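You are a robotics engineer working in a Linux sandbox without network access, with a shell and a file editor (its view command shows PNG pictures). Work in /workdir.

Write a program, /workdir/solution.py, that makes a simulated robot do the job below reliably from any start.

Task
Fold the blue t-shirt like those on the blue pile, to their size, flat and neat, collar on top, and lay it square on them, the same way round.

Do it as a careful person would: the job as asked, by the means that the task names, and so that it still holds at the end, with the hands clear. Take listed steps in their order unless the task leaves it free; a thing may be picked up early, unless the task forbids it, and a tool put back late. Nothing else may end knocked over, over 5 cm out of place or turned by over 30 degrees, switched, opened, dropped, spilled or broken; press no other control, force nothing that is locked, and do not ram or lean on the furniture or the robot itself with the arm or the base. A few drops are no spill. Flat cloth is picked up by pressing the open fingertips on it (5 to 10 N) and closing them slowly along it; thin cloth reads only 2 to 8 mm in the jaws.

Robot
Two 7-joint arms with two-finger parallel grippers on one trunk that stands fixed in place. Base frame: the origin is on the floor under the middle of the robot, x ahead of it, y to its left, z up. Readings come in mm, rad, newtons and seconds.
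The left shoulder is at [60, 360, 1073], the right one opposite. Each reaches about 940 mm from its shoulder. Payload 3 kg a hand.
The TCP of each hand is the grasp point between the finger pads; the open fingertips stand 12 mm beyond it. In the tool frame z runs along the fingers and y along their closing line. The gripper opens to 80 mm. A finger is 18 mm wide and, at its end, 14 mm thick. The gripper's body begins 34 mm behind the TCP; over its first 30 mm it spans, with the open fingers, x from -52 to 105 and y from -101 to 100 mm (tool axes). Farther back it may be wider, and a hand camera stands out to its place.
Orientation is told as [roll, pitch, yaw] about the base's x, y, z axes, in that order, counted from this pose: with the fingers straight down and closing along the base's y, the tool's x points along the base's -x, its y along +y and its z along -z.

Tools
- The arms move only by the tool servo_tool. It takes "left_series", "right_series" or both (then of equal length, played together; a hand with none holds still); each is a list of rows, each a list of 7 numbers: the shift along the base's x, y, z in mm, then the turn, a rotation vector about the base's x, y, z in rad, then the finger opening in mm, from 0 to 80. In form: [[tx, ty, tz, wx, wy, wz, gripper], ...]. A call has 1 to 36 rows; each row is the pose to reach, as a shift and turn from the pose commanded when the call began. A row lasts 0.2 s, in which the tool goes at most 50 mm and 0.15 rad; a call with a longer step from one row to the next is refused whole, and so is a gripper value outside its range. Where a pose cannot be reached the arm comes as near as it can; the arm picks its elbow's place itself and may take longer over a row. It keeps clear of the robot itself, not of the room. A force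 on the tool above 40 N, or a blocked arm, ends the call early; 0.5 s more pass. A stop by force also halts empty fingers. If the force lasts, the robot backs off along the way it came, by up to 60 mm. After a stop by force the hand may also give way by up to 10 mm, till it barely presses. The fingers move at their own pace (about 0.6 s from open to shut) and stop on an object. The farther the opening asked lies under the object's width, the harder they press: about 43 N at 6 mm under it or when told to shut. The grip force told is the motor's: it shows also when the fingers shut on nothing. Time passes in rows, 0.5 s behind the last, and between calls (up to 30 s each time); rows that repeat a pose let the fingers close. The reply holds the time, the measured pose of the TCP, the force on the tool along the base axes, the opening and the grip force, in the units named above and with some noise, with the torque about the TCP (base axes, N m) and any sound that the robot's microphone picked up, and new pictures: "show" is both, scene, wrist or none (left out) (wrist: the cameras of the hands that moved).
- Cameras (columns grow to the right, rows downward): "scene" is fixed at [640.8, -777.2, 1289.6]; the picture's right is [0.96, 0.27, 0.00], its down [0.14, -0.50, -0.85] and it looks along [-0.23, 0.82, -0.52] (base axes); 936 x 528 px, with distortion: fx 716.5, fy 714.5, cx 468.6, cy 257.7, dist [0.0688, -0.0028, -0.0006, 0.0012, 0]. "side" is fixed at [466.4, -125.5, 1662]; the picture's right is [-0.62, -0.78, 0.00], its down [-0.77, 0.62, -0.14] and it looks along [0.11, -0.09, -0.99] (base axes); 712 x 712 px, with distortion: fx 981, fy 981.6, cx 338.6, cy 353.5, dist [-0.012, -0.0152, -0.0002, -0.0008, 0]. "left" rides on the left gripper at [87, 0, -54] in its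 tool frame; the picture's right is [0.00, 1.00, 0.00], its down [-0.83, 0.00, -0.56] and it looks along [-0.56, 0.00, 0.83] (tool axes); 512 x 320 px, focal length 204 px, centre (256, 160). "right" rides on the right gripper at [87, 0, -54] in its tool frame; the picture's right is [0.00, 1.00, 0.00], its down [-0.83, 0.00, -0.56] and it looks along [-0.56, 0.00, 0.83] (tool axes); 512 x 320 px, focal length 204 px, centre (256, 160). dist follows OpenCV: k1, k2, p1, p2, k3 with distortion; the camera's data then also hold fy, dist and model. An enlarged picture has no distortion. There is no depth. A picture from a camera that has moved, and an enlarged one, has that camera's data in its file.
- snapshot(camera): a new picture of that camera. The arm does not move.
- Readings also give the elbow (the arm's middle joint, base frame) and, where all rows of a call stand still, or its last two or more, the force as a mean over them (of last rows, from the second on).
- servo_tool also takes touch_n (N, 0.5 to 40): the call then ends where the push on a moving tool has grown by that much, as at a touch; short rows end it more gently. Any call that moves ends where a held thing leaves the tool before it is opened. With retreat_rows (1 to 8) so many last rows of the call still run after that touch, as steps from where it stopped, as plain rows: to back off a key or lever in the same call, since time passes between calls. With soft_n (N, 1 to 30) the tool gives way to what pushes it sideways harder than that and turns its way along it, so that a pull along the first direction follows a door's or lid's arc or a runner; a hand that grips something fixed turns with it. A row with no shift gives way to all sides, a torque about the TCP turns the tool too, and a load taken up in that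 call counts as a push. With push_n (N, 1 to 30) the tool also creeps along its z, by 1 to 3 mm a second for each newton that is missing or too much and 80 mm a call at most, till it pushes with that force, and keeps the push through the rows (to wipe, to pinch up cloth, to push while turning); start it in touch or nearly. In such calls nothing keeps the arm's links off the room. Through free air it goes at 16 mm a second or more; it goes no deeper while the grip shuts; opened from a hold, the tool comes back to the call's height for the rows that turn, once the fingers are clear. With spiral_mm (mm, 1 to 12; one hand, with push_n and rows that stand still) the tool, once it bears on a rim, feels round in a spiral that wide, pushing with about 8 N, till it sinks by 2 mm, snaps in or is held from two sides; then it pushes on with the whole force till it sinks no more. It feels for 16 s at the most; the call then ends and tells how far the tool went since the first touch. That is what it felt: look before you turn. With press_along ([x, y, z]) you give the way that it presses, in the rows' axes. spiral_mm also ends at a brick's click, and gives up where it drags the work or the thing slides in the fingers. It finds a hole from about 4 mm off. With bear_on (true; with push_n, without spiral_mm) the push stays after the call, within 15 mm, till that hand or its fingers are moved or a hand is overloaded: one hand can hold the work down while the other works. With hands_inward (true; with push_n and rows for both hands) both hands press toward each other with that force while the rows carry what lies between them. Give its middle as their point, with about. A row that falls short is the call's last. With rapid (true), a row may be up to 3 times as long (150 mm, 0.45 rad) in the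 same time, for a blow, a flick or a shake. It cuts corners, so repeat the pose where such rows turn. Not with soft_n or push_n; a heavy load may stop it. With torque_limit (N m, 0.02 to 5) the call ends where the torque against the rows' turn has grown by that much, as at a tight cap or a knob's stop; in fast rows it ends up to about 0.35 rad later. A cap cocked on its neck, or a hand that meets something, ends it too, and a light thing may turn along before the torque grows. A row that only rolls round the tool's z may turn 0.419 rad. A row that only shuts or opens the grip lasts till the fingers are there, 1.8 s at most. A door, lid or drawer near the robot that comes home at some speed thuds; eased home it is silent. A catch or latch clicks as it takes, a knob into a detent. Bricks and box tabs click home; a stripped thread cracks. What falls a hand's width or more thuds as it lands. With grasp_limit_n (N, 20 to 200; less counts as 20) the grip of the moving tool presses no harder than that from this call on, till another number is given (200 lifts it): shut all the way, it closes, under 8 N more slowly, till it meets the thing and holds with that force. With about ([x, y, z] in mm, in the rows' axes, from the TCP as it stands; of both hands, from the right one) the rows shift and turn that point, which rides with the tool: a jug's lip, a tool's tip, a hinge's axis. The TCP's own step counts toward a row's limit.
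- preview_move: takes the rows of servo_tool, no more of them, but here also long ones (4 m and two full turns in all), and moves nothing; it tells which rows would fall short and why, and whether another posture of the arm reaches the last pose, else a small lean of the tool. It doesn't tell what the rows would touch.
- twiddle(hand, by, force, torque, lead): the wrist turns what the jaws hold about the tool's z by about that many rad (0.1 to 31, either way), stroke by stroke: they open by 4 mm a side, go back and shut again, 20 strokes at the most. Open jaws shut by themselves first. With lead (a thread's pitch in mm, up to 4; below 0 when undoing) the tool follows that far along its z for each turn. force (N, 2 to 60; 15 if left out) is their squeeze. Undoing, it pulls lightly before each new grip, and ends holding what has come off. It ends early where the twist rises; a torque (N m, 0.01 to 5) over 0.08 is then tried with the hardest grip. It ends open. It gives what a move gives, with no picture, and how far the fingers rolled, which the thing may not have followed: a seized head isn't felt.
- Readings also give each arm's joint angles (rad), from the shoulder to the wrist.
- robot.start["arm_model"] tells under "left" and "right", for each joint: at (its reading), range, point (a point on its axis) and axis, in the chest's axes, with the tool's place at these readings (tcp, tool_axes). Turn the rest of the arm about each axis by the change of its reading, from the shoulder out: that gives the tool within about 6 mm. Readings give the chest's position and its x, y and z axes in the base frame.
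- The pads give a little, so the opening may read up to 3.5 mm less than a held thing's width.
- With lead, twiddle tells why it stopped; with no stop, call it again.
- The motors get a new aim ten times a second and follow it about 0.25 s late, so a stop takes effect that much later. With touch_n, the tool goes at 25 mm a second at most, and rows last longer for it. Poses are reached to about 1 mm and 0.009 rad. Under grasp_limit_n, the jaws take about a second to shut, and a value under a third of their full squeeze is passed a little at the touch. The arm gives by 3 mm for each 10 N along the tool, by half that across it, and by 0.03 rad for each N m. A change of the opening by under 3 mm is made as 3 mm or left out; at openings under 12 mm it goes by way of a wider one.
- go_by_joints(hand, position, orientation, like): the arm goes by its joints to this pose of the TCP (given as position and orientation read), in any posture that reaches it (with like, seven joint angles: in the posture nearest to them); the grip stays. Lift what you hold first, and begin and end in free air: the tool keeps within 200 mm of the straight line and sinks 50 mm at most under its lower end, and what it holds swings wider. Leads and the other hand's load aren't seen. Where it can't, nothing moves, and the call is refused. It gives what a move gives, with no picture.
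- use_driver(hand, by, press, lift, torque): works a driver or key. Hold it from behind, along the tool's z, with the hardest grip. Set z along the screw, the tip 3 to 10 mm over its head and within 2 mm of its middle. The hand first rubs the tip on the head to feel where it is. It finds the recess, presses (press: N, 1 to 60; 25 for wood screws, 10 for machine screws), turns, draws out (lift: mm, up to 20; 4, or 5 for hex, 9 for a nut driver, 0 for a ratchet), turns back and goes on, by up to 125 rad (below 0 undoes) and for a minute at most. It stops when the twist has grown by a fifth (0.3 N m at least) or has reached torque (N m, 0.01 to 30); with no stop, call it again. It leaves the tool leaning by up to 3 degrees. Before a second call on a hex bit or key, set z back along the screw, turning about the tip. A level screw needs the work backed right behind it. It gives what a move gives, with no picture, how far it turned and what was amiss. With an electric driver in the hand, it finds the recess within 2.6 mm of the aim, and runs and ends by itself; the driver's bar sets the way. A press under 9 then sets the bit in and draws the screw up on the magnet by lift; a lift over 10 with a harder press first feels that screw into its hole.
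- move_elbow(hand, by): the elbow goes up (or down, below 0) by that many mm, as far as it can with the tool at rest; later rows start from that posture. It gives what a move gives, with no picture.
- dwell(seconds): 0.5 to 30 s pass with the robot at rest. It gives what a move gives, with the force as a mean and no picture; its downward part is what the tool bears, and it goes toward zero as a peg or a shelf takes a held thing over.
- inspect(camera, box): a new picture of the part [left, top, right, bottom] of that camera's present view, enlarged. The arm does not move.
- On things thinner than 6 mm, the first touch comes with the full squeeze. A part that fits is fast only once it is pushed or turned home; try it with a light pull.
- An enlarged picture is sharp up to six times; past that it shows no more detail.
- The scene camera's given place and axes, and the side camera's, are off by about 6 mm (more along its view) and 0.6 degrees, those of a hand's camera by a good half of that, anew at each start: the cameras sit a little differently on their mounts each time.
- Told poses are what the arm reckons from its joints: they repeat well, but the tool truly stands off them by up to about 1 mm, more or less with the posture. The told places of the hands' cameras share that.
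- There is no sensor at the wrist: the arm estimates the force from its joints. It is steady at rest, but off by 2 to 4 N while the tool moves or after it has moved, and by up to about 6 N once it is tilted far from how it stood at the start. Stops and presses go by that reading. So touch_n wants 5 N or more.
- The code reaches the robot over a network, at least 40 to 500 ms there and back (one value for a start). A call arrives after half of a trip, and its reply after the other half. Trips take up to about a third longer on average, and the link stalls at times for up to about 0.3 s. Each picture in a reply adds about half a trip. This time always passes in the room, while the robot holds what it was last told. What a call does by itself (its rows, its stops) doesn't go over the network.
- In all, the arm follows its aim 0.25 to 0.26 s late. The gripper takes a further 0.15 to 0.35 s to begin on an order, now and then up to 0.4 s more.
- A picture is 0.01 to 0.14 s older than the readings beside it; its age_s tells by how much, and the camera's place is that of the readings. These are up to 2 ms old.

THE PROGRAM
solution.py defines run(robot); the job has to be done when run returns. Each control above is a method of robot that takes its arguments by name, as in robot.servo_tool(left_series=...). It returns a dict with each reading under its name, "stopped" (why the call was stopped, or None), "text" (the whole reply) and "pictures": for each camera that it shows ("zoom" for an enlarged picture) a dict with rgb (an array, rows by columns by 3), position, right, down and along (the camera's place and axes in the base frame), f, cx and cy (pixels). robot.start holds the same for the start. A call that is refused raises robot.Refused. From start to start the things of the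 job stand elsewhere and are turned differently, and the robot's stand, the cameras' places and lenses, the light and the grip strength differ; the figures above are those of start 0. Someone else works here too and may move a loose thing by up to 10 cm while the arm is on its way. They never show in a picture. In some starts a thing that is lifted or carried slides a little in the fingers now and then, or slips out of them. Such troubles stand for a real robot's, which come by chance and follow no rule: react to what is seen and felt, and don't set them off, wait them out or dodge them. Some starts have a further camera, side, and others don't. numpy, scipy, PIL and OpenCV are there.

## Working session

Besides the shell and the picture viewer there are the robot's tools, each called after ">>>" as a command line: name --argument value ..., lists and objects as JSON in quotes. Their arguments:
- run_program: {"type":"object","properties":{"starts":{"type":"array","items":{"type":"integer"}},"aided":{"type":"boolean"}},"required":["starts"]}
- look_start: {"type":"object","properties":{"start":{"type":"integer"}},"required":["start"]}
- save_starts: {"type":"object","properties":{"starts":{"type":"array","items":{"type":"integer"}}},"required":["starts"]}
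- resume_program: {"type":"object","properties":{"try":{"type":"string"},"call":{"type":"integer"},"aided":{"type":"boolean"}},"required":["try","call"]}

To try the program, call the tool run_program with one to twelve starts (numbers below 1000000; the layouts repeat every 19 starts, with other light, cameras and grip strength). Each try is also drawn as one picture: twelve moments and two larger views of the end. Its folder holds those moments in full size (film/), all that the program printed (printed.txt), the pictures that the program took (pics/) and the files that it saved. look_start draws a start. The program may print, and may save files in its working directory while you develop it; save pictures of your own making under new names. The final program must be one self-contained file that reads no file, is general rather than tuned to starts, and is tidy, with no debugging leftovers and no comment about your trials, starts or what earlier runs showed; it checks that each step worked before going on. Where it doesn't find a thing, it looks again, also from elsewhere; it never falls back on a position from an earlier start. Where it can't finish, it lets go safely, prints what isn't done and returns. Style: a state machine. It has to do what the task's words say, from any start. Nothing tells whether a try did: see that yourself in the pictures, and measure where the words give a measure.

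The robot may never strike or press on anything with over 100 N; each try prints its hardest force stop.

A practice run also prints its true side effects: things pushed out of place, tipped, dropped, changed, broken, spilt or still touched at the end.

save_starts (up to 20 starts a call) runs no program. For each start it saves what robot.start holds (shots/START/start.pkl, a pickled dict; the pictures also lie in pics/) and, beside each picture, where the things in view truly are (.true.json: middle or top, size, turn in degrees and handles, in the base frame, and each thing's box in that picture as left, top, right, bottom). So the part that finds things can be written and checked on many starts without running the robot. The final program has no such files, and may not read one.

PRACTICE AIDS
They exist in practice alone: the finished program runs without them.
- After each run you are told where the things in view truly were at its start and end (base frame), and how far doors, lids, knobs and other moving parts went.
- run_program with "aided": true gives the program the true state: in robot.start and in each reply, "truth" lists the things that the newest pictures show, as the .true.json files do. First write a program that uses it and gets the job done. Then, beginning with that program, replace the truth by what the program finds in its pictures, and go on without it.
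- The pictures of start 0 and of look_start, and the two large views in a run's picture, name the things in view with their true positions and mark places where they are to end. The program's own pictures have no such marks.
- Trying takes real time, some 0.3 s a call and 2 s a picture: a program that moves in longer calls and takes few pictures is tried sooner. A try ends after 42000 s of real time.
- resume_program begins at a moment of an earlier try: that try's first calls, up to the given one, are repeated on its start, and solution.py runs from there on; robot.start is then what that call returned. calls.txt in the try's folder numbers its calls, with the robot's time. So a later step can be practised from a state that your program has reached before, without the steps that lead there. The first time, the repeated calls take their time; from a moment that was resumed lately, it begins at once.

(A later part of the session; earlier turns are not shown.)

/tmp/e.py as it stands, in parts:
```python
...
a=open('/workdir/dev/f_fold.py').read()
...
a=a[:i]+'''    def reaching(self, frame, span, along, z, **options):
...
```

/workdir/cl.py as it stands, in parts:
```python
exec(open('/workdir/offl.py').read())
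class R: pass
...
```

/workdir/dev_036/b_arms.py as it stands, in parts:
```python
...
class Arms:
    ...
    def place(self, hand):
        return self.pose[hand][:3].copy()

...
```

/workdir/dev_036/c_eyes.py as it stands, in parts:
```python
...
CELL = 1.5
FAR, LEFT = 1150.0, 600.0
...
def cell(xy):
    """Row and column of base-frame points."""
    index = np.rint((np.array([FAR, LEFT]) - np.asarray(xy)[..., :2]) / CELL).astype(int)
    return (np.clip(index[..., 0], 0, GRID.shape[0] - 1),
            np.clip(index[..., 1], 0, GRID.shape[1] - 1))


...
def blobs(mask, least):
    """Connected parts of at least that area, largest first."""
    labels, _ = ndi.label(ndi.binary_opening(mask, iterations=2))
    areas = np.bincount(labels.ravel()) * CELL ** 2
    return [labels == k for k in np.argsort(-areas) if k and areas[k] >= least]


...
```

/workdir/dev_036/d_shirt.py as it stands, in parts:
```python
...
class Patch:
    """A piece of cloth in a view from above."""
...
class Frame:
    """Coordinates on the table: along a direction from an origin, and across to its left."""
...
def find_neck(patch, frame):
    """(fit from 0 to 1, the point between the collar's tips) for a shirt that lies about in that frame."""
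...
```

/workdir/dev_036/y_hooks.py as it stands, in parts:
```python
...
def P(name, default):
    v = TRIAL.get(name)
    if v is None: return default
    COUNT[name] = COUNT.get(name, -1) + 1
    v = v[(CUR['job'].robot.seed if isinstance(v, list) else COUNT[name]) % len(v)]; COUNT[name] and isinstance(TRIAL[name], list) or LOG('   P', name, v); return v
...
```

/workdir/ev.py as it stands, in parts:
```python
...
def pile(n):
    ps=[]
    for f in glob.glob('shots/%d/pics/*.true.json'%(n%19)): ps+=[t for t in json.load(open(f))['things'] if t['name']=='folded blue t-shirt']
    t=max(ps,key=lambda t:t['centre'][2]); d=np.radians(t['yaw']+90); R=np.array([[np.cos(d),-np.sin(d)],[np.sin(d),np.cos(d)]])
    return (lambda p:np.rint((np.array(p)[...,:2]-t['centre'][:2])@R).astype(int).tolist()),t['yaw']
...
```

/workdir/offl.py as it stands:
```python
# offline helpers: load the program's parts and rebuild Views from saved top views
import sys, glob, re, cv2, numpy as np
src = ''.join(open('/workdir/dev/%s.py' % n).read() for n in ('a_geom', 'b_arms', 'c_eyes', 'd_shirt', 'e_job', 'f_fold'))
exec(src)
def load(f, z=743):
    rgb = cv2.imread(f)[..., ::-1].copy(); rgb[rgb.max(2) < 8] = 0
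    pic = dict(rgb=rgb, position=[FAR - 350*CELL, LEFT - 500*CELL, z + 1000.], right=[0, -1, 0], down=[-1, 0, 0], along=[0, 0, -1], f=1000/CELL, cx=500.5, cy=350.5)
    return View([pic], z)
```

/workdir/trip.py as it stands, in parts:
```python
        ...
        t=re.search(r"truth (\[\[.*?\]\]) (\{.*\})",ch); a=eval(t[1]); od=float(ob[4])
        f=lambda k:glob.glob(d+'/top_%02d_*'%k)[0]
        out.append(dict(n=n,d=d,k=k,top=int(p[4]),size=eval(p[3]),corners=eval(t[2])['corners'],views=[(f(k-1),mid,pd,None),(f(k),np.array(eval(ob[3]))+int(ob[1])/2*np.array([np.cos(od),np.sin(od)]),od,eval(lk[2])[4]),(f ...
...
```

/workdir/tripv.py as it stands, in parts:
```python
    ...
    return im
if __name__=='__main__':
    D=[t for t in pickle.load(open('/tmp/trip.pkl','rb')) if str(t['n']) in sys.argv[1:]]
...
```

View /workdir/v/a.jpg

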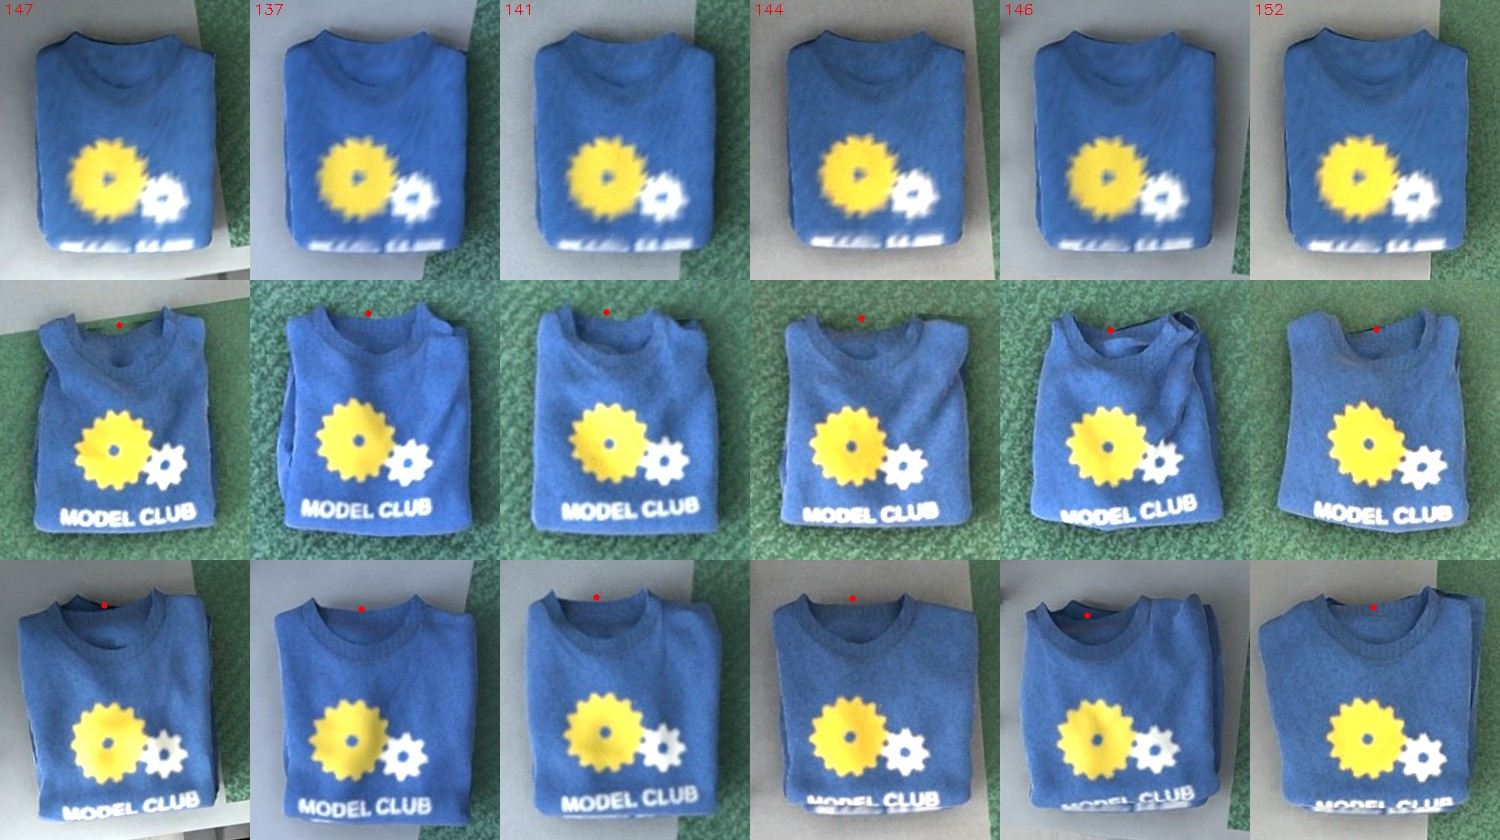

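```bash
cd /workdir; cat > nk.py <<'E'
import glob,re,sys,numpy as np, ev
def own(p,o,a): q=np.array(p[:2],float)-o; return np.array([q@[np.cos(a),np.sin(a)],q@[-np.sin(a),np.cos(a)]])
for d in sorted(sum([glob.glob('runs/%s_*'%r) for r in sys.argv[1:]],[])):
    n=int(d.split('start')[1]); P,yaw=ev.pile(n); s=''; st=''; neck=None; ax=None
    for l in open(d+'/log.txt'):
        if l[0]=='[':
            st=l.split()[-1]
            if st=='fold_sides' and ax: s+=' %s'%own(neck,*ax).round().astype(int).tolist()
            if st=='assess' and s: print(n,s); s=''
        m=re.search(r"look (\d+) .*?\((\[\[.*?\]\])",l)
        if m: neck=eval(m[2])[4]; k=m[1]
        m=re.search(r"flat True fit (\S+) \((\[.*?\]), (\S+)\)",l)
        if m: ax=(np.array(eval(m[2])),float(m[3].replace('np.float64(','').replace(')',''))); s='k%s fit %s'%(k,m[1])
        m=re.search(r"oblong L (\d+) W (\d+) .*?(\[.*?\]) (\S+)",l)
        if m: s+=' | %s W%s %3.0f'%(st[:4],m[2],own(neck,np.array(eval(m[3])),float(m[4]))[1])
        m=re.search(r"truth (\[\[.*?\]\])",l)
        if m and st=='check' and 'end' not in s: s+=' | end %d'%P(eval(m[1])[4])[1]
    if s: print(n,s)
E
python3 nk.py 034 036
```

```text
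133 k9 fit 0.85 [14, -1] [17, -5] [17, -5] [26, 3] [27, -5] | fold W176   2
133 k21 fit 0.84 [14, 2] [20, -4] [26, 3] [39, 15] [37, 16] | fold W171   6
135 k10 fit 0.84 [17, 0] [33, 12] [32, 4] | fold W177   2 | take W187   6 | end 3
136 k7 fit 0.84 [13, 5] [29, 14] [27, 11] | fold W178  15 | take W183   9 | end 14
138 k10 fit 0.81 [12, 1] [28, 11] [23, 6] | fold W172  -3 | take W183  -2 | end -1
139 k12 fit 0.82 [11, 2] [25, 8] [22, 14] | fold W170   2 | take W175  -1 | end -17
140 k7 fit 0.81 [18, 0] [33, 8] [31, 10] | fold W192   6 | take W191  10
140 k19 fit 0.82 [13, -5] [31, 7] [30, 9] | fold W183  -4 | take W190 -11 | end -2
142 k11 fit 0.82 [14, 9] [25, 12] [21, 7] | fold W171  15
143 k13 fit 0.83 [16, -5] [28, -4] [26, 2] | fold W174  -5 | take W176 -21 | end -4
145 k8 fit 0.79 [21, 4] [41, 12] [40, 6] | fold W179  12 | fold W182  12 | fold W182   8 | take W186  -4 | end 3
147 k13 fit 0.83 [12, -5] [30, 3] [26, 1] | fold W173  -1 | take W180   6 | end 20
149 k11 fit 0.83 [14, 1] [27, 5] [20, 0] | fold W180   6 | fold W182   6 | take W183  25 | end 8
150 k9 fit 0.84 [11, 0] [35, 2] [34, 6] | fold W169   6 | take W174   7 | end 6
150 k22 fit 0.85 [12, -2] [26, 3] [26, 4] | fold W175   8 | take W178   4 | end 18
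134 k12 fit 0.84 [10, -9] [24, -4] [21, -14] | fold W180  -8 | take W181  -0 | end 3
137 k8 fit 0.83 [13, 0] [29, 8] [25, 25] | fold W185  17 | take W190   7 | end 13
141 k13 fit 0.84 [12, 8] [24, 13] [22, 9] | fold W173  19 | fold W179  17 | take W183  18 | end 29
144 k16 fit 0.84 [15, 0] [32, 10] [29, 0] | fold W188  13 | take W186  14 | end 22
146 k17 fit 0.82 [9, 0] [23, 8] [22, 8] | fold W172  -1 | take W184   4
146 k30 fit 0.83 [11, 4] [26, 13] [31, 18] | fold W173  14 | take W184  15 | end 32
151 k8 fit 0.82 [14, -8] [26, -3] [22, -5] | fold W155  -8
151 k15 fit 0.79 [16, -10] [28, 2] [27, -7] | fold W167  -8 | take W171  -3 | end -19
152 k14 fit 0.86 [17, 0] [30, 13] [27, 7] | fold W176 -15 | take W178  -2 | end 5
152 k28 fit 0.85 [17, -1] [36, 1]
161 k11 fit 0.82 [13, 3] [30, 10] [27, 2] | fold W172   9 | take W180  15 | end 2
164 k21 fit 0.81 [15, 2] [28, 8] [29, 22] | fold W188   1 | take W191  10 | end -13
168 k18 fit 0.82 [22, 5] [36, 10] [25, -5] | fold W170  11 | take W179  -6 | end -19
```

```bash
cd /workdir; cat > fs.py <<'E'
import sys; args=sys.argv[1:]
exec(open('/workdir/offl.py').read())
import pickle
def seqs(runs):
  for d in sorted(sum([glob.glob('runs/%s_*'%r) for r in runs],[])):
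    n=int(d.split('start')[1]); cur=None
    for l in open(d+'/log.txt'):
        m=re.search(r"look (\d+) .*?\((\[\[.*?\]\])",l)
        if m:
            last=(glob.glob(d+'/top_%02d_*'%int(m[1]))[0],eval(m[2]))
            if cur: cur['v'].append(last)
        m=re.search(r"flat True fit (\S+) \((\[.*?\]), (\S+)\)",l)
        if m: cur=dict(n=n,ax=Frame(eval(m[2]),float(m[3].replace('np.float64(','').replace(')',''))),v=[last])
        if l[0]=='[' and cur and l.split()[-1]!='fold_sides': yield cur; cur=None
def patch(f,ax):
    v=load(f); c=[b for b in blobs(v.blue,4000) if b[cell(ax.place([200,0]))]][0]; return Patch(v,c)
if __name__=='__main__':
  cols=[]
  for q in seqs(['034','036']):
    ax=q['ax']; s=''
    ims=[]
    for f,t in q['v'][:3]:
        p=patch(f,ax); fit,neck=find_neck(p,ax); s+=' | fit %.2f %s true %s'%(fit,ax.own(neck).round(),ax.own(t[4][:2]).round())
        u,v=np.meshgrid(np.arange(300)-150,np.arange(280)); X=ax.place(np.dstack([(265-v)/.58,-u/.58]))
        im=cv2.remap(cv2.imread(f),((LEFT-X[...,1])/CELL).astype('f4'),((FAR-X[...,0])/CELL).astype('f4'),cv2.INTER_AREA); im=cv2.convertScaleAbs(im,alpha=120/im.mean())
        for c in (-90,0,90): im[::4,int(150-c*.58)]=(0,0,255)
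        ims.append(im)
    print(q['n'],s)
    if str(q['n']) in args and len(ims)==3: c=np.vstack(ims); cv2.putText(c,str(q['n']),(3,14),0,.5,(0,0,255),1); cols.append(c)
  cv2.imwrite('v/a.jpg',np.hstack(cols),[1,90])
E
python3 fs.py 136 137 141 144 152
```

```text
133  | fit 0.81 [-3. -3.] true [14. -1.] | fit 0.81 [ 3. -9.] true [17. -5.] | fit 0.79 [ 3. -6.] true [17. -5.]
133  | fit 0.80 [0. 3.] true [14.  2.] | fit 0.81 [ 6. -6.] true [20. -4.] | fit 0.81 [12. -0.] true [26.  3.]
135  | fit 0.80 [-0. -3.] true [17. -0.] | fit 0.78 [18. 15.] true [33. 12.] | fit 0.58 [15.  3.] true [32.  4.]
136  | fit 0.83 [0. 0.] true [13.  5.] | fit 0.76 [15.  9.] true [29. 14.] | fit 0.65 [12.  6.] true [27. 11.]
138  | fit 0.85 [0. 3.] true [12.  1.] | fit 0.79 [18. 12.] true [28. 11.] | fit 0.62 [12.  9.] true [23.  6.]
139  | fit 0.82 [-0. -3.] true [11.  2.] | fit 0.80 [15.  6.] true [25.  8.] | fit 0.62 [12. 12.] true [22. 14.]
140  | fit 0.82 [0. 0.] true [18.  0.] | fit 0.81 [18.  9.] true [33.  8.] | fit 0.70 [15. 12.] true [31. 10.]
140  | fit 0.79 [-0.  3.] true [13. -5.] | fit 0.81 [18. 12.] true [31.  7.] | fit 0.59 [18.  9.] true [30.  9.]
142  | fit 0.79 [0. 0.] true [14.  9.] | fit 0.75 [15.  6.] true [25. 12.] | fit 0.61 [9. 0.] true [21.  7.]
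143  | fit 0.82 [0. 0.] true [16. -5.] | fit 0.76 [12. -0.] true [28. -4.] | fit 0.59 [9. 6.] true [26.  2.]
145  | fit 0.82 [0. 0.] true [21.  4.] | fit 0.81 [21.  9.] true [41. 12.] | fit 0.65 [18.  3.] true [40.  6.]
147  | fit 0.82 [ 3. -3.] true [12. -5.] | fit 0.81 [21.  6.] true [30.  3.] | fit 0.62 [15.  3.] true [26.  1.]
149  | fit 0.84 [0. 0.] true [14.  1.] | fit 0.78 [15.  3.] true [27.  5.] | fit 0.53 [ 6. -3.] true [20. -0.]
150  | fit 0.83 [0. 0.] true [11.  0.] | fit 0.79 [24.  0.] true [35.  2.] | fit 0.64 [21.  6.] true [34.  6.]
150  | fit 0.85 [ 0. -3.] true [12. -2.] | fit 0.76 [15.  6.] true [26.  3.] | fit 0.62 [15.  3.] true [26.  4.]
134  | fit 0.80 [-0. -6.] true [10. -9.] | fit 0.81 [15.  3.] true [24. -4.] | fit 0.62 [12. -9.] true [ 21. -14.]
137  | fit 0.84 [0. 0.] true [13. -0.] | fit 0.81 [15.  6.] true [29.  8.] | fit 0.65 [12. 27.] true [25. 25.]
141  | fit 0.83 [ 0. -3.] true [12.  8.] | fit 0.79 [12.  6.] true [24. 13.] | fit 0.59 [9. 3.] true [22.  9.]
144  | fit 0.82 [0. 0.] true [15. -0.] | fit 0.83 [18. 12.] true [32. 10.] | fit 0.70 [15. -0.] true [29.  0.]
146  | fit 0.81 [0. 0.] true [ 9. -0.] | fit 0.79 [18.  9.] true [23.  8.] | fit 0.62 [15.  6.] true [22.  8.]
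146  | fit 0.84 [-0.  3.] true [11.  4.] | fit 0.81 [18. 12.] true [26. 13.] | fit 0.58 [21. 18.] true [31. 18.]
151  | fit 0.83 [0. 0.] true [14. -8.] | fit 0.77 [12.  3.] true [26. -3.] | fit 0.58 [9. 3.] true [22. -5.]
151  | fit 0.80 [ 0. -3.] true [ 16. -10.] | fit 0.79 [15.  9.] true [28.  2.] | fit 0.57 [15.  3.] true [27. -7.]
152  | fit 0.83 [0. 0.] true [17. -0.] | fit 0.78 [15. 15.] true [30. 13.] | fit 0.66 [12.  9.] true [27.  7.]
161  | fit 0.81 [-0.  3.] true [13.  3.] | fit 0.76 [18. 12.] true [30. 10.] | fit 0.57 [12.  3.] true [27.  2.]
164  | fit 0.78 [-0. -3.] true [15.  2.] | fit 0.79 [15.  6.] true [28.  8.] | fit 0.66 [15. 21.] true [29. 22.]
168  | fit 0.82 [ 3. -3.] true [22.  5.] | fit 0.80 [18.  6.] true [36. 10.] | fit 0.55 [  6. -12.] true [25. -5.]
```

View /workdir/v/a.jpg

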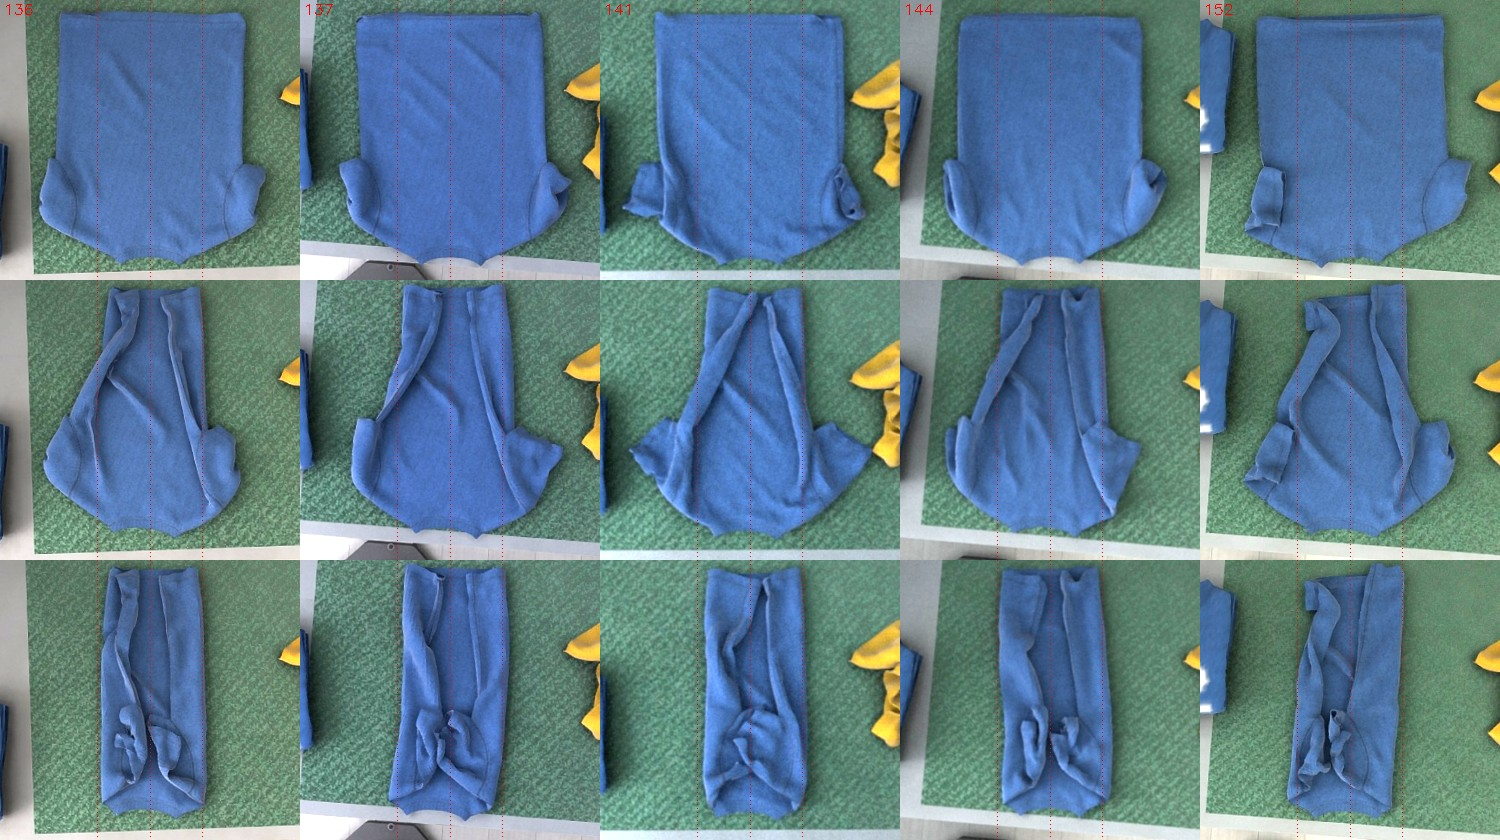

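```bash
cd /workdir; for s in 141 146 148 152 164 168; do echo "=== $s"; grep -v move_elbow runs/036_start$s/log.txt | grep -B6 -E '\] recover' | grep -vE 'COLLAR|truth|CHECK' | cut -c1-230; done | head -120
```

```text
=== 141
   look 5 area 44 gear [570, -102] ([[494, -236, 742], [414, -288, 848], [440, -295, 832], [661, -34, 741], [576, -123, 742]], 0.28, 869.0)
[816/133 #44] spread
   pinch {'l': ([679, -24, 755], 8.8, [-2.8, -0.0, -0.0], 0.3)}
   spot [373, -114] 0.10
   !! #50 stopped in row 3 (right hand): the held thing left the tool; the commanded pose is now the measured one
   spot [373, -114] 0.10
[1120/157 #50] recover
=== 146
[619/116 #41] take_tail
   look 5 area 54 gear None ([[647, 27, 742], [622, -181, 742], [475, -345, 847], [751, -43, 741], [595, -207, 742]], 0.37, 867.0)
[684/121 #45] spread
   pinch {'l': ([741, -53, 758], 8.8, [-2.4, 0.1, 0.1], 0.4)}
   spot [426, -177] 0.00
   !! #50 stopped in row 4 (left hand): the held thing left the tool; the commanded pose is now the measured one
[942/140 #50] recover
--
   look 10 area 98 gear None ([[691, -37, 742], [688, -355, 750], [439, -425, 741], [434, 11, 755], [492, -221, 746]], 0.66, 779.0)
   flat False fit 0.05 None
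[2336/302 #104] hang_by_hem
   pinch {'l': ([690, -56, 755], 7.7, [-1.6, -0.0, -0.0], 0.2), 'r': ([685, -342, 755], 2.4, [1.6, 0.0, 0.0], -0.4)}
   spot [384, -198] 0.00
   !! #110 stopped in row 4 (left hand): the held thing left the tool; the commanded pose is now the measured one
[2485/328 #110] recover
--
[8233/1228 #428] check
[8241/1234 #434] clear_pile
   pinch {'l': ([532, 154, 803], 7.7, [0.0, 0.0, 0.0], 0.2)}
[8454/1265 #442] recover
=== 148
   look 4 area 44 gear [373, -103] ([[557, 22, 747], [556, 47, 742], [315, -120, 751], [355, -203, 746], [334, -160, 833]], 0.31, 874.0)
[425/82 #32] spread
   pinch {'l': ([596, 27, 755], 8.3, [-2.9, -0.0, -0.0], 0.2)}
   spot [352, -30] 0.10
   !! #38 stopped in row 3 (left hand): the held thing left the tool; the commanded pose is now the measured one
   spot [331, -51] 0.20
[791/109 #38] recover
=== 152
   look 6 area 67 gear [476, -323] ([[487, -35, 742], [609, -205, 741], [510, -474, 756], [635, -155, 747], [585, -404, 742]], 0.46, 781.0)
[1375/201 #58] spread
   pinch {'l': ([615, -164, 754], 3.6, [-1.9, -0.0, -0.0], 0.3), 'r': ([482, -498, 754], 6.8, [1.2, 0.0, 0.0], 0.0)}
   spot [446, -272] 0.10
   !! #65 stopped in row 3 (right hand): the held thing left the tool; the commanded pose is now the measured one
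   spot [446, -272] 0.10
[1724/237 #65] recover
--
   let go {'l': ([617, 112, 808], 50.4), 'r': ([634, -35, 808], 50.4)}
[5302/752 #217] check
[5309/757 #222] clear_pile
   pinch {'l': ([733, 41, 801], 8.4, [0.0, 0.0, 0.0], 0.1)}
[5525/795 #230] recover
=== 164
   look 3 area 31 gear None ([[664, -232, 743], [723, -214, 742], [738, -286, 741], [696, -98, 742], [769, -193, 742]], 0.22, 805.0)
[51/52 #23] hang_by_corner
[52/52 #23] draw_out
   pinch {'r': ([758, -194, 764], 7.6, [3.5, -0.0, -0.0], -0.2)}
   spot [583, -418] 1.30
   !! #28 stopped in row 4 (right hand): the held thing left the tool; the commanded pose is now the measured one
[276/72 #28] recover
--
   look 10 area 85 gear None ([[528, -81, 766], [810, -17, 760], [843, -197, 741], [488, -326, 754], [670, -253, 742]], 0.57, 795.0)
[2571/353 #113] hang_by_hem
   pinch {'l': ([537, -76, 757], 6.9, [-3.3, 0.7, -0.1], 2.6), 'r': ([808, -20, 756], 3.3, [3.3, 0.2, 0.0], -0.2)}
   spot [488, -166] 0.10
[2936/395 #123] lay_away
   !! #124 left hand out of reach, approached as far as the arm can: row 13 (row 13: joint 3, 7 at its end (1 is at the shoulder); short by 5.0 mm and 0.052 rad)
[2977/400 #124] recover
--
   let go {'l': ([616, 184, 808], 50.2), 'r': ([670, 35, 808], 49.8)}
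[7254/1009 #319] check
[7260/1013 #324] clear_pile
   pinch {'l': ([743, 150, 802], 5.6, [0.0, 0.0, 0.0], 0.1)}
[7438/1046 #332] recover
=== 168
   look 11 area 104 gear None ([[643, -488, 742], [649, -169, 751], [376, -98, 749], [366, -573, 760], [449, -339, 746]], 0.7, 767.0)
   flat False fit 0.08 None
[3071/378 #119] hang_by_hem
   pinch {'l': ([632, -193, 756], 3.1, [-2.0, -0.1, -0.2], 0.5), 'r': ([625, -473, 754], 6.2, [1.5, 0.0, 0.0], -0.3)}
   spot [373, -345] 0.10
   !! #125 stopped in row 4 (right hand): the held thing left the tool; the commanded pose is now the measured one
[3222/408 #125] recover
--
[6147/878 #270] check
[6154/882 #275] clear_pile
   pinch {'l': ([534, -11, 806], 5.1, [0.0, 0.0, 0.0], 2.5)}
[6373/920 #284] recover
```

```bash
cd /workdir; grep -h '!!' runs/036_*/log.txt runs/034_*/log.txt | sed -E 's/#[0-9]+//; s/[0-9.]+/N/g' | cut -c1-150 | sort | uniq -c | sort -rn; sed -n 100,104p runs/036_start168/calls.txt | cut -c1-300; ls runs/036_start168/pics | head -8
```

```text
    329    !!  left hand out of reach, approached as far as the arm can: row N (row N: the arm would meet the other arm; short by N mm and N rad)
      8    !!  stopped in row N (right hand): the held thing left the tool; the commanded pose is now the measured one
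      6    !!  stopped in row N (left hand): the held thing left the tool; the commanded pose is now the measured one
      3    !!  stopped in row N (right hand): the force on the tool passed its limit at N N (the readings are from after the stop); the commanded pose is now 
      1    !!  left hand out of reach, approached as far as the arm can: row N (row N: joint N, N at its end (N is at the shoulder); short by N mm and N rad)
100 328.9 s servo_tool
101 331.5 s servo_tool
102 336.7 s servo_tool
103 337.0 s snapshot
104 337.6 s inspect
000_left.json
000_left.png
000_right.json
000_right.png
000_scene.json
000_scene.png
000_side.json
000_side.png
```

```bash
cd /workdir; for s in 152 168; do echo "=== $s"; grep -B7 -A4 -E 'passed its limit' runs/036_start$s/log.txt | cut -c1-700; done; echo === 148;  grep -m3 -B9 -A1 -E 'would meet' runs/036_start148/log.txt | cut -c1-700
```

```text
=== 152
   pinch {'l': ([687, -245, 757], 3.6, [-3.4, 0.7, -0.2], 0.1)}
   spot [457, -261] 0.10
   spot [457, -272] 0.10
[6493/915 #265] assess
   let go {'r': ([486, -478, 764], 3.4), 'l': ([486, -65, 764], 3.4)}
   look 23 area 69 gear None ([[480, -458, 775], [657, -367, 743], [586, -104, 752], [535, -226, 741], [487, -72, 781]], 0.46, 800.0)
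[6555/927 #270] spread
   !! #275 stopped in row 6 (right hand): the force on the tool passed its limit at 40 N (the readings are from after the stop); the commanded pose is now the measured one
       {'left_position': [573.4, -110.3, 755.3], 'left_orientation': [-0.003, 0.005, -1.826], 'left_contact_force': [0.2, 0.9, -0.1], 'left_torque': [-0.16, 0.09, -0.19], 'left_grip_width': 25.6, 'left_joint angles': [0.45, 0.949, 0.347, 1.524, -0.422, 0.75, -0.85], 'left_elbow': [320.0, 204.1, 1193.9], 'right_position': [477.1, -474.2, 752.3], 'right_orientation': [0.002, 0.0, 1.309], 'right_contact_force': [0.6, -0.4, 1.0], 'right_torque': [0.04, -0.03, 0.09], 'right_grip_width': 25.5, 'right_joint angles': [-0.108, 0.431, -0.103, 2.559, 0.272, 0.161, -1.778], 'right_elbow': [264.0, -391.2, 1326.1]} {'show': 'none', 'push_n': 7}
   pinch {'l': ([573, -111, 755], 7.2, [-1.8, -0.0, -0.0], 0.3), 'r': ([478, -474, 752], 6.3, [1.3, 0.0, 0.0], -0.1)}
   spot [446, -272] 0.10
   spot [446, -272] 0.10
=== 168
   pinch {'l': ([638, -255, 758], 4.0, [-3.7, 0.3, -0.2], 2.5)}
   spot [362, -334] 0.00
   spot [362, -334] 0.00
[2714/329 #100] assess
   let go {'r': ([380, -560, 764], 3.5), 'l': ([380, -110, 764], 3.7)}
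   look 10 area 77 gear None ([[565, -292, 756], [398, -95, 742], [552, -166, 741], [379, -581, 760], [536, -417, 742]], 0.53, 771.0)
[2762/337 #105] spread
   !! #110 stopped in row 5 (right hand): the force on the tool passed its limit at 40 N (the readings are from after the stop); the commanded pose is now the measured one
       {'left_position': [539.5, -178.6, 755.2], 'left_orientation': [-0.003, 0.0, -1.978], 'left_contact_force': [1.9, 0.6, 2.5], 'left_torque': [-0.05, 0.15, 0.13], 'left_grip_width': 34.1, 'left_joint angles': [0.36, 1.129, 0.658, 1.356, -0.766, 0.92, -0.768], 'left_elbow': [336.0, 201.8, 1149.0], 'right_position': [371.2, -565.6, 752.1], 'right_orientation': [0.002, -0.003, 1.175], 'right_contact_force': [1.3, -0.3, -2.5], 'right_torque': [-0.11, 0.2, -0.01], 'right_grip_width': 35.6, 'right_joint angles': [-0.407, 0.367, -0.068, 2.721, 0.478, 0.063, -2.121], 'right_elbow': [233.0, -440.0, 1338.0]} {'show': 'none', 'push_n': 7}
   !! #111 stopped in row 3 (right hand): the force on the tool passed its limit at 45 N (the readings are from after the stop); the commanded pose is now the measured one
       {'left_position': [540.2, -179.0, 755.2], 'left_orientation': [-0.002, -0.002, -1.978], 'left_contact_force': [0.8, -0.1, 2.1], 'left_torque': [0.02, 0.16, 0.19], 'left_grip_width': 14.1, 'left_joint angles': [0.361, 1.129, 0.656, 1.356, -0.766, 0.916, -0.768], 'left_elbow': [336.0, 201.8, 1149.0], 'right_position': [372.4, -566.3, 752.2], 'right_orientation': [0.003, -0.005, 1.173], 'right_contact_force': [0.9, 0.4, 1.2], 'right_torque': [-0.07, 0.24, 0.03], 'right_grip_width': 4.0, 'right_joint angles': [-0.403, 0.368, -0.072, 2.719, 0.475, 0.066, -2.119], 'right_elbow': [233.0, -440.0, 1338.0]} {'show': 'none'}
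   pinch {'l': ([540, -179, 755], 14.1, [-2.0, -0.0, -0.0], 0.7), 'r': ([372, -566, 752], 4.0, [1.2, 0.0, 0.0], -0.1)}
   spot [362, -334] 0.00
   spot [362, -334] 0.00
=== 148
[1790/223 #81] hang_by_hem
   pinch {'l': ([578, 125, 754], 7.0, [-1.5, 0.0, -0.0], 0.1), 'r': ([595, -154, 755], 6.6, [1.6, -0.0, 0.0], -0.5)}
   spot [362, -20] 0.00
[2029/258 #89] lay_sideways
   spot [415, 106] -1.47
[2167/271 #92] assess
   let go {'l': ([556, 121, 764], 6.1), 'r': ([282, 92, 764], 4.1)}
   look 9 area 98 gear None ([[292, 75, 748], [565, 136, 759], [585, -166, 748], [275, -79, 741], [407, -93, 742]], 0.64, 781.0)
[2199/278 #97] hang_by_hem
   !! #98 left hand out of reach, approached as far as the arm can: row 16 (row 16: the arm would meet the other arm; short by 26.0 mm and 0.087 rad)
       {'left_position': [315.8, 228.4, 936.7], 'left_orientation': [0.026, 0.241, -0.389], 'left_contact_force': [0.6, -0.4, 1.7], 'left_torque': [0.03, -0.01, 0.17], 'left_grip_width': 43.4, 'left_joint angles': [-0.134, -0.552, 0.675, 2.859, 0.374, 1.018, -0.211], 'left_elbow': [-43.0, 294.1, 1375.9], 'right_position': [518.8, 106.8, 932.5], 'right_orientation': [0.014, 0.112, -3.068], 'right_contact_force': [1.3, -0.5, -0.6], 'right_torque': [0.27, 0.21, -0.18], 'right_grip_width': 43.2, 'right_joint angles': [1.119, 0.461, -0.337, 1.855, 0.087, 0.777, -2.452], 'right_elbow': [176.0, -183.1, 1321.0]} {'show': 'none'}
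   !! #99 left hand out of reach, approached as far as the arm can: row 1 (row 1: the arm would meet the other arm; short by 23.0 mm and 0.087 rad)
       {'left_position': [308.3, 228.6, 936.6], 'left_orientation': [0.032, 0.271, -0.387], 'left_contact_force': [1.5, -0.2, 1.4], 'left_torque': [0.05, 0.0, -0.04], 'left_grip_width': 34.3, 'left_joint angles': [-0.127, -0.557, 0.679, 2.859, 0.367, 1.051, -0.199], 'left_elbow': [-45.1, 293.9, 1374.8], 'right_position': [518.9, 106.9, 932.5], 'right_orientation': [0.014, 0.112, -3.068], 'right_contact_force': [1.5, -0.2, -0.5], 'right_torque': [0.25, 0.25, -0.19], 'right_grip_width': 34.2, 'right_joint angles': [1.119, 0.461, -0.337, 1.855, 0.087, 0.777, -2.452], 'right_elbow': [176.0, -183.1, 1321.0]} {'show': 'none'}
   !! #100 left hand out of reach, approached as far as the arm can: row 3 (row 3: the arm would meet the other arm; short by 24.0 mm and 0.07 rad)
       {'left_position': [278.0, 250.0, 932.6], 'left_orientation': [0.054, 0.438, -0.354], 'left_contact_force': [0.7, -0.3, 2.3], 'left_torque': [0.02, 0.12, 0.18], 'left_grip_width': 71.2, 'left_joint angles': [-0.145, -0.546, 0.674, 2.861, 0.307, 1.201, -0.168], 'left_elbow': [-40.1, 293.0, 1376.9], 'right_position': [526.2, 111.8, 918.8], 'right_orientation': [0.005, 0.096, -3.07], 'right_contact_force': [1.2, 2.3, -0.1], 'right_torque': [-0.2, 0.21, -0.03], 'right_grip_width': 70.6, 'right_joint angles': [1.089, 0.508, -0.314, 1.813, 0.117, 0.777, -2.477], 'right_elbow': [186.2, -174.9, 1311.0]} {'show': 'none'}
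```

```bash
cd /workdir; grep -A42 -m1 '#97\] hang_by_hem' runs/036_start148/log.txt | sed -E "s/'(left|right)_(contact_force|torque)': \[[^]]*\], //g; s/hand out of reach, approached as far as the arm can//" | cut -c1-480 | tail -36
```

```text
   pinch {'l': ([278, 250, 933], 71.2, [0.1, 0.0, 0.0], 0.7), 'r': ([526, 112, 919], 70.6, [3.2, -0.0, -0.0], -0.3)}
[2204/287 #100] assess
   !! #101 left : row 1 (row 1: the arm would meet the other arm; short by 30.0 mm and 0.122 rad)
       {'left_position': [278.0, 250.0, 932.6], 'left_orientation': [0.054, 0.438, -0.354], 'left_grip_width': 34.2, 'left_joint angles': [-0.147, -0.546, 0.674, 2.861, 0.307, 1.201, -0.169], 'left_elbow': [-40.1, 293.0, 1376.9], 'right_position': [526.2, 111.8, 918.8], 'right_orientation': [0.005, 0.096, -3.07], 'right_grip_width': 33.7, 'right_joint angles': [1.089, 0.508, -0.314, 1.813, 0.117, 0.777, -2.477], 'right_elbow': [186.2, -174.9, 1311.0]} {'show': 'none'}
   !! #102 left : row 1 (row 1: the arm would meet the other arm; short by 30.0 mm and 0.122 rad)
       {'left_position': [278.0, 250.0, 932.6], 'left_orientation': [0.054, 0.438, -0.354], 'left_grip_width': 80.1, 'left_joint angles': [-0.147, -0.546, 0.674, 2.861, 0.307, 1.201, -0.169], 'left_elbow': [-40.1, 293.0, 1376.9], 'right_position': [526.2, 111.8, 918.8], 'right_orientation': [0.005, 0.096, -3.07], 'right_grip_width': 80.1, 'right_joint angles': [1.089, 0.508, -0.314, 1.813, 0.117, 0.777, -2.477], 'right_elbow': [186.2, -174.9, 1311.0]} {'show': 'none'}
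   !! #103 left : row 1 (row 1: the arm would meet the other arm; short by 30.0 mm and 0.122 rad)
       {'left_position': [278.0, 250.0, 932.6], 'left_orientation': [0.054, 0.438, -0.354], 'left_grip_width': 80.1, 'left_joint angles': [-0.147, -0.546, 0.674, 2.861, 0.307, 1.201, -0.169], 'left_elbow': [-40.1, 293.0, 1376.9], 'right_position': [526.2, 111.8, 918.8], 'right_orientation': [0.005, 0.096, -3.07], 'right_grip_width': 80.1, 'right_joint angles': [1.089, 0.508, -0.314, 1.813, 0.117, 0.777, -2.477], 'right_elbow': [186.2, -174.9, 1311.0]} {'show': 'none'}
   look 10 area 62 gear None ([[292, 75, 748], [565, 136, 759], [585, -166, 748], [275, -79, 741], [407, -93, 742]], 0.64, 781.0)
[2208/291 #106] hang_by_hem
   !! #107 left : row 1 (row 1: the arm would meet the other arm; short by 30.0 mm and 0.122 rad)
       {'left_position': [278.0, 250.0, 932.6], 'left_orientation': [0.054, 0.438, -0.354], 'left_grip_width': 80.1, 'left_joint angles': [-0.147, -0.546, 0.674, 2.861, 0.307, 1.201, -0.169], 'left_elbow': [-40.1, 293.0, 1376.9], 'right_position': [526.2, 111.8, 918.8], 'right_orientation': [0.005, 0.096, -3.07], 'right_grip_width': 80.1, 'right_joint angles': [1.089, 0.508, -0.314, 1.813, 0.117, 0.777, -2.477], 'right_elbow': [186.2, -174.9, 1311.0]} {'show': 'none'}
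   !! #108 left : row 1 (row 1: the arm would meet the other arm; short by 30.0 mm and 0.122 rad)
       {'left_position': [278.0, 250.0, 932.6], 'left_orientation': [0.054, 0.438, -0.354], 'left_grip_width': 33.8, 'left_joint angles': [-0.147, -0.546, 0.674, 2.861, 0.307, 1.201, -0.169], 'left_elbow': [-40.1, 293.0, 1376.9], 'right_position': [526.2, 111.8, 918.8], 'right_orientation': [0.005, 0.096, -3.07], 'right_grip_width': 34.5, 'right_joint angles': [1.089, 0.508, -0.314, 1.813, 0.117, 0.777, -2.477], 'right_elbow': [186.2, -174.9, 1311.0]} {'show': 'none'}
   !! #109 left : row 1 (row 1: the arm would meet the other arm; short by 30.0 mm and 0.122 rad)
       {'left_position': [278.0, 250.0, 932.6], 'left_orientation': [0.054, 0.438, -0.354], 'left_grip_width': 79.9, 'left_joint angles': [-0.147, -0.546, 0.674, 2.861, 0.307, 1.201, -0.169], 'left_elbow': [-40.1, 293.0, 1376.9], 'right_position': [526.2, 111.8, 918.8], 'right_orientation': [0.005, 0.096, -3.07], 'right_grip_width': 79.7, 'right_joint angles': [1.089, 0.508, -0.314, 1.813, 0.117, 0.777, -2.477], 'right_elbow': [186.2, -174.9, 1311.0]} {'show': 'none'}
   pinch {'l': ([278, 250, 933], 79.9, [-1.5, 0.0, -0.0], 0.7), 'r': ([526, 112, 919], 79.7, [1.6, 0.0, -0.2], -0.3)}
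[2211/296 #109] assess
   !! #110 left : row 1 (row 1: the arm would meet the other arm; short by 30.0 mm and 0.122 rad)
       {'left_position': [278.0, 250.0, 932.6], 'left_orientation': [0.054, 0.438, -0.354], 'left_grip_width': 33.7, 'left_joint angles': [-0.147, -0.546, 0.674, 2.861, 0.307, 1.201, -0.169], 'left_elbow': [-40.1, 293.0, 1376.9], 'right_position': [526.2, 111.8, 918.8], 'right_orientation': [0.005, 0.096, -3.07], 'right_grip_width': 33.8, 'right_joint angles': [1.089, 0.508, -0.314, 1.813, 0.117, 0.777, -2.477], 'right_elbow': [186.2, -174.9, 1311.0]} {'show': 'none'}
   !! #111 left : row 1 (row 1: the arm would meet the other arm; short by 30.0 mm and 0.122 rad)
       {'left_position': [278.0, 250.0, 932.6], 'left_orientation': [0.054, 0.438, -0.354], 'left_grip_width': 79.6, 'left_joint angles': [-0.147, -0.546, 0.674, 2.861, 0.307, 1.201, -0.169], 'left_elbow': [-40.1, 293.0, 1376.9], 'right_position': [526.2, 111.8, 918.8], 'right_orientation': [0.005, 0.096, -3.07], 'right_grip_width': 80.1, 'right_joint angles': [1.089, 0.508, -0.314, 1.813, 0.117, 0.777, -2.477], 'right_elbow': [186.2, -174.9, 1311.0]} {'show': 'none'}
   !! #112 left : row 1 (row 1: the arm would meet the other arm; short by 30.0 mm and 0.122 rad)
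       {'left_position': [278.0, 250.0, 932.6], 'left_orientation': [0.054, 0.438, -0.354], 'left_grip_width': 79.6, 'left_joint angles': [-0.147, -0.546, 0.674, 2.861, 0.307, 1.201, -0.169], 'left_elbow': [-40.1, 293.0, 1376.9], 'right_position': [526.2, 111.8, 918.8], 'right_orientation': [0.005, 0.096, -3.07], 'right_grip_width': 80.1, 'right_joint angles': [1.089, 0.508, -0.314, 1.813, 0.117, 0.777, -2.477], 'right_elbow': [186.2, -174.9, 1311.0]} {'show': 'none'}
   look 11 area 62 gear None ([[292, 75, 748], [565, 136, 759], [585, -166, 748], [275, -79, 741], [407, -93, 742]], 0.64, 781.0)
[2215/300 #115] hang_by_hem
   !! #116 left : row 1 (row 1: the arm would meet the other arm; short by 30.0 mm and 0.122 rad)
       {'left_position': [278.0, 250.0, 932.6], 'left_orientation': [0.054, 0.438, -0.354], 'left_grip_width': 79.6, 'left_joint angles': [-0.147, -0.546, 0.674, 2.861, 0.307, 1.201, -0.169], 'left_elbow': [-40.1, 293.0, 1376.9], 'right_position': [526.2, 111.8, 918.8], 'right_orientation': [0.005, 0.096, -3.07], 'right_grip_width': 80.1, 'right_joint angles': [1.089, 0.508, -0.314, 1.813, 0.117, 0.777, -2.477], 'right_elbow': [186.2, -174.9, 1311.0]} {'show': 'none'}
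   !! #117 left : row 1 (row 1: the arm would meet the other arm; short by 30.0 mm and 0.122 rad)
       {'left_position': [278.0, 250.0, 932.6], 'left_orientation': [0.054, 0.438, -0.354], 'left_grip_width': 34.3, 'left_joint angles': [-0.147, -0.546, 0.674, 2.861, 0.307, 1.201, -0.169], 'left_elbow': [-40.1, 293.0, 1376.9], 'right_position': [526.2, 111.8, 918.8], 'right_orientation': [0.005, 0.096, -3.07], 'right_grip_width': 33.8, 'right_joint angles': [1.089, 0.508, -0.314, 1.813, 0.117, 0.777, -2.477], 'right_elbow': [186.2, -174.9, 1311.0]} {'show': 'none'}
   !! #118 left : row 1 (row 1: the arm would meet the other arm; short by 30.0 mm and 0.122 rad)
       {'left_position': [278.0, 250.0, 932.6], 'left_orientation': [0.054, 0.438, -0.354], 'left_grip_width': 80.1, 'left_joint angles': [-0.147, -0.546, 0.674, 2.861, 0.307, 1.201, -0.169], 'left_elbow': [-40.1, 293.0, 1376.9], 'right_position': [526.2, 111.8, 918.8], 'right_orientation': [0.005, 0.096, -3.07], 'right_grip_width': 80.1, 'right_joint angles': [1.089, 0.508, -0.314, 1.813, 0.117, 0.777, -2.477], 'right_elbow': [186.2, -174.9, 1311.0]} {'show': 'none'}
   pinch {'l': ([278, 250, 933], 80.1, [-1.5, 0.0, -0.0], 0.7), 'r': ([526, 112, 919], 80.1, [1.6, 0.0, -0.2], -0.3)}
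[2218/305 #118] assess
   !! #119 left : row 1 (row 1: the arm would meet the other arm; short by 30.0 mm and 0.122 rad)
       {'left_position': [278.0, 250.0, 932.6], 'left_orientation': [0.054, 0.438, -0.354], 'left_grip_width': 34.3, 'left_joint angles': [-0.147, -0.546, 0.674, 2.861, 0.307, 1.201, -0.169], 'left_elbow': [-40.1, 293.0, 1376.9], 'right_position': [526.2, 111.8, 918.8], 'right_orientation': [0.005, 0.096, -3.07], 'right_grip_width': 33.8, 'right_joint angles': [1.089, 0.508, -0.314, 1.813, 0.117, 0.777, -2.477], 'right_elbow': [186.2, -174.9, 1311.0]} {'show': 'none'}
```

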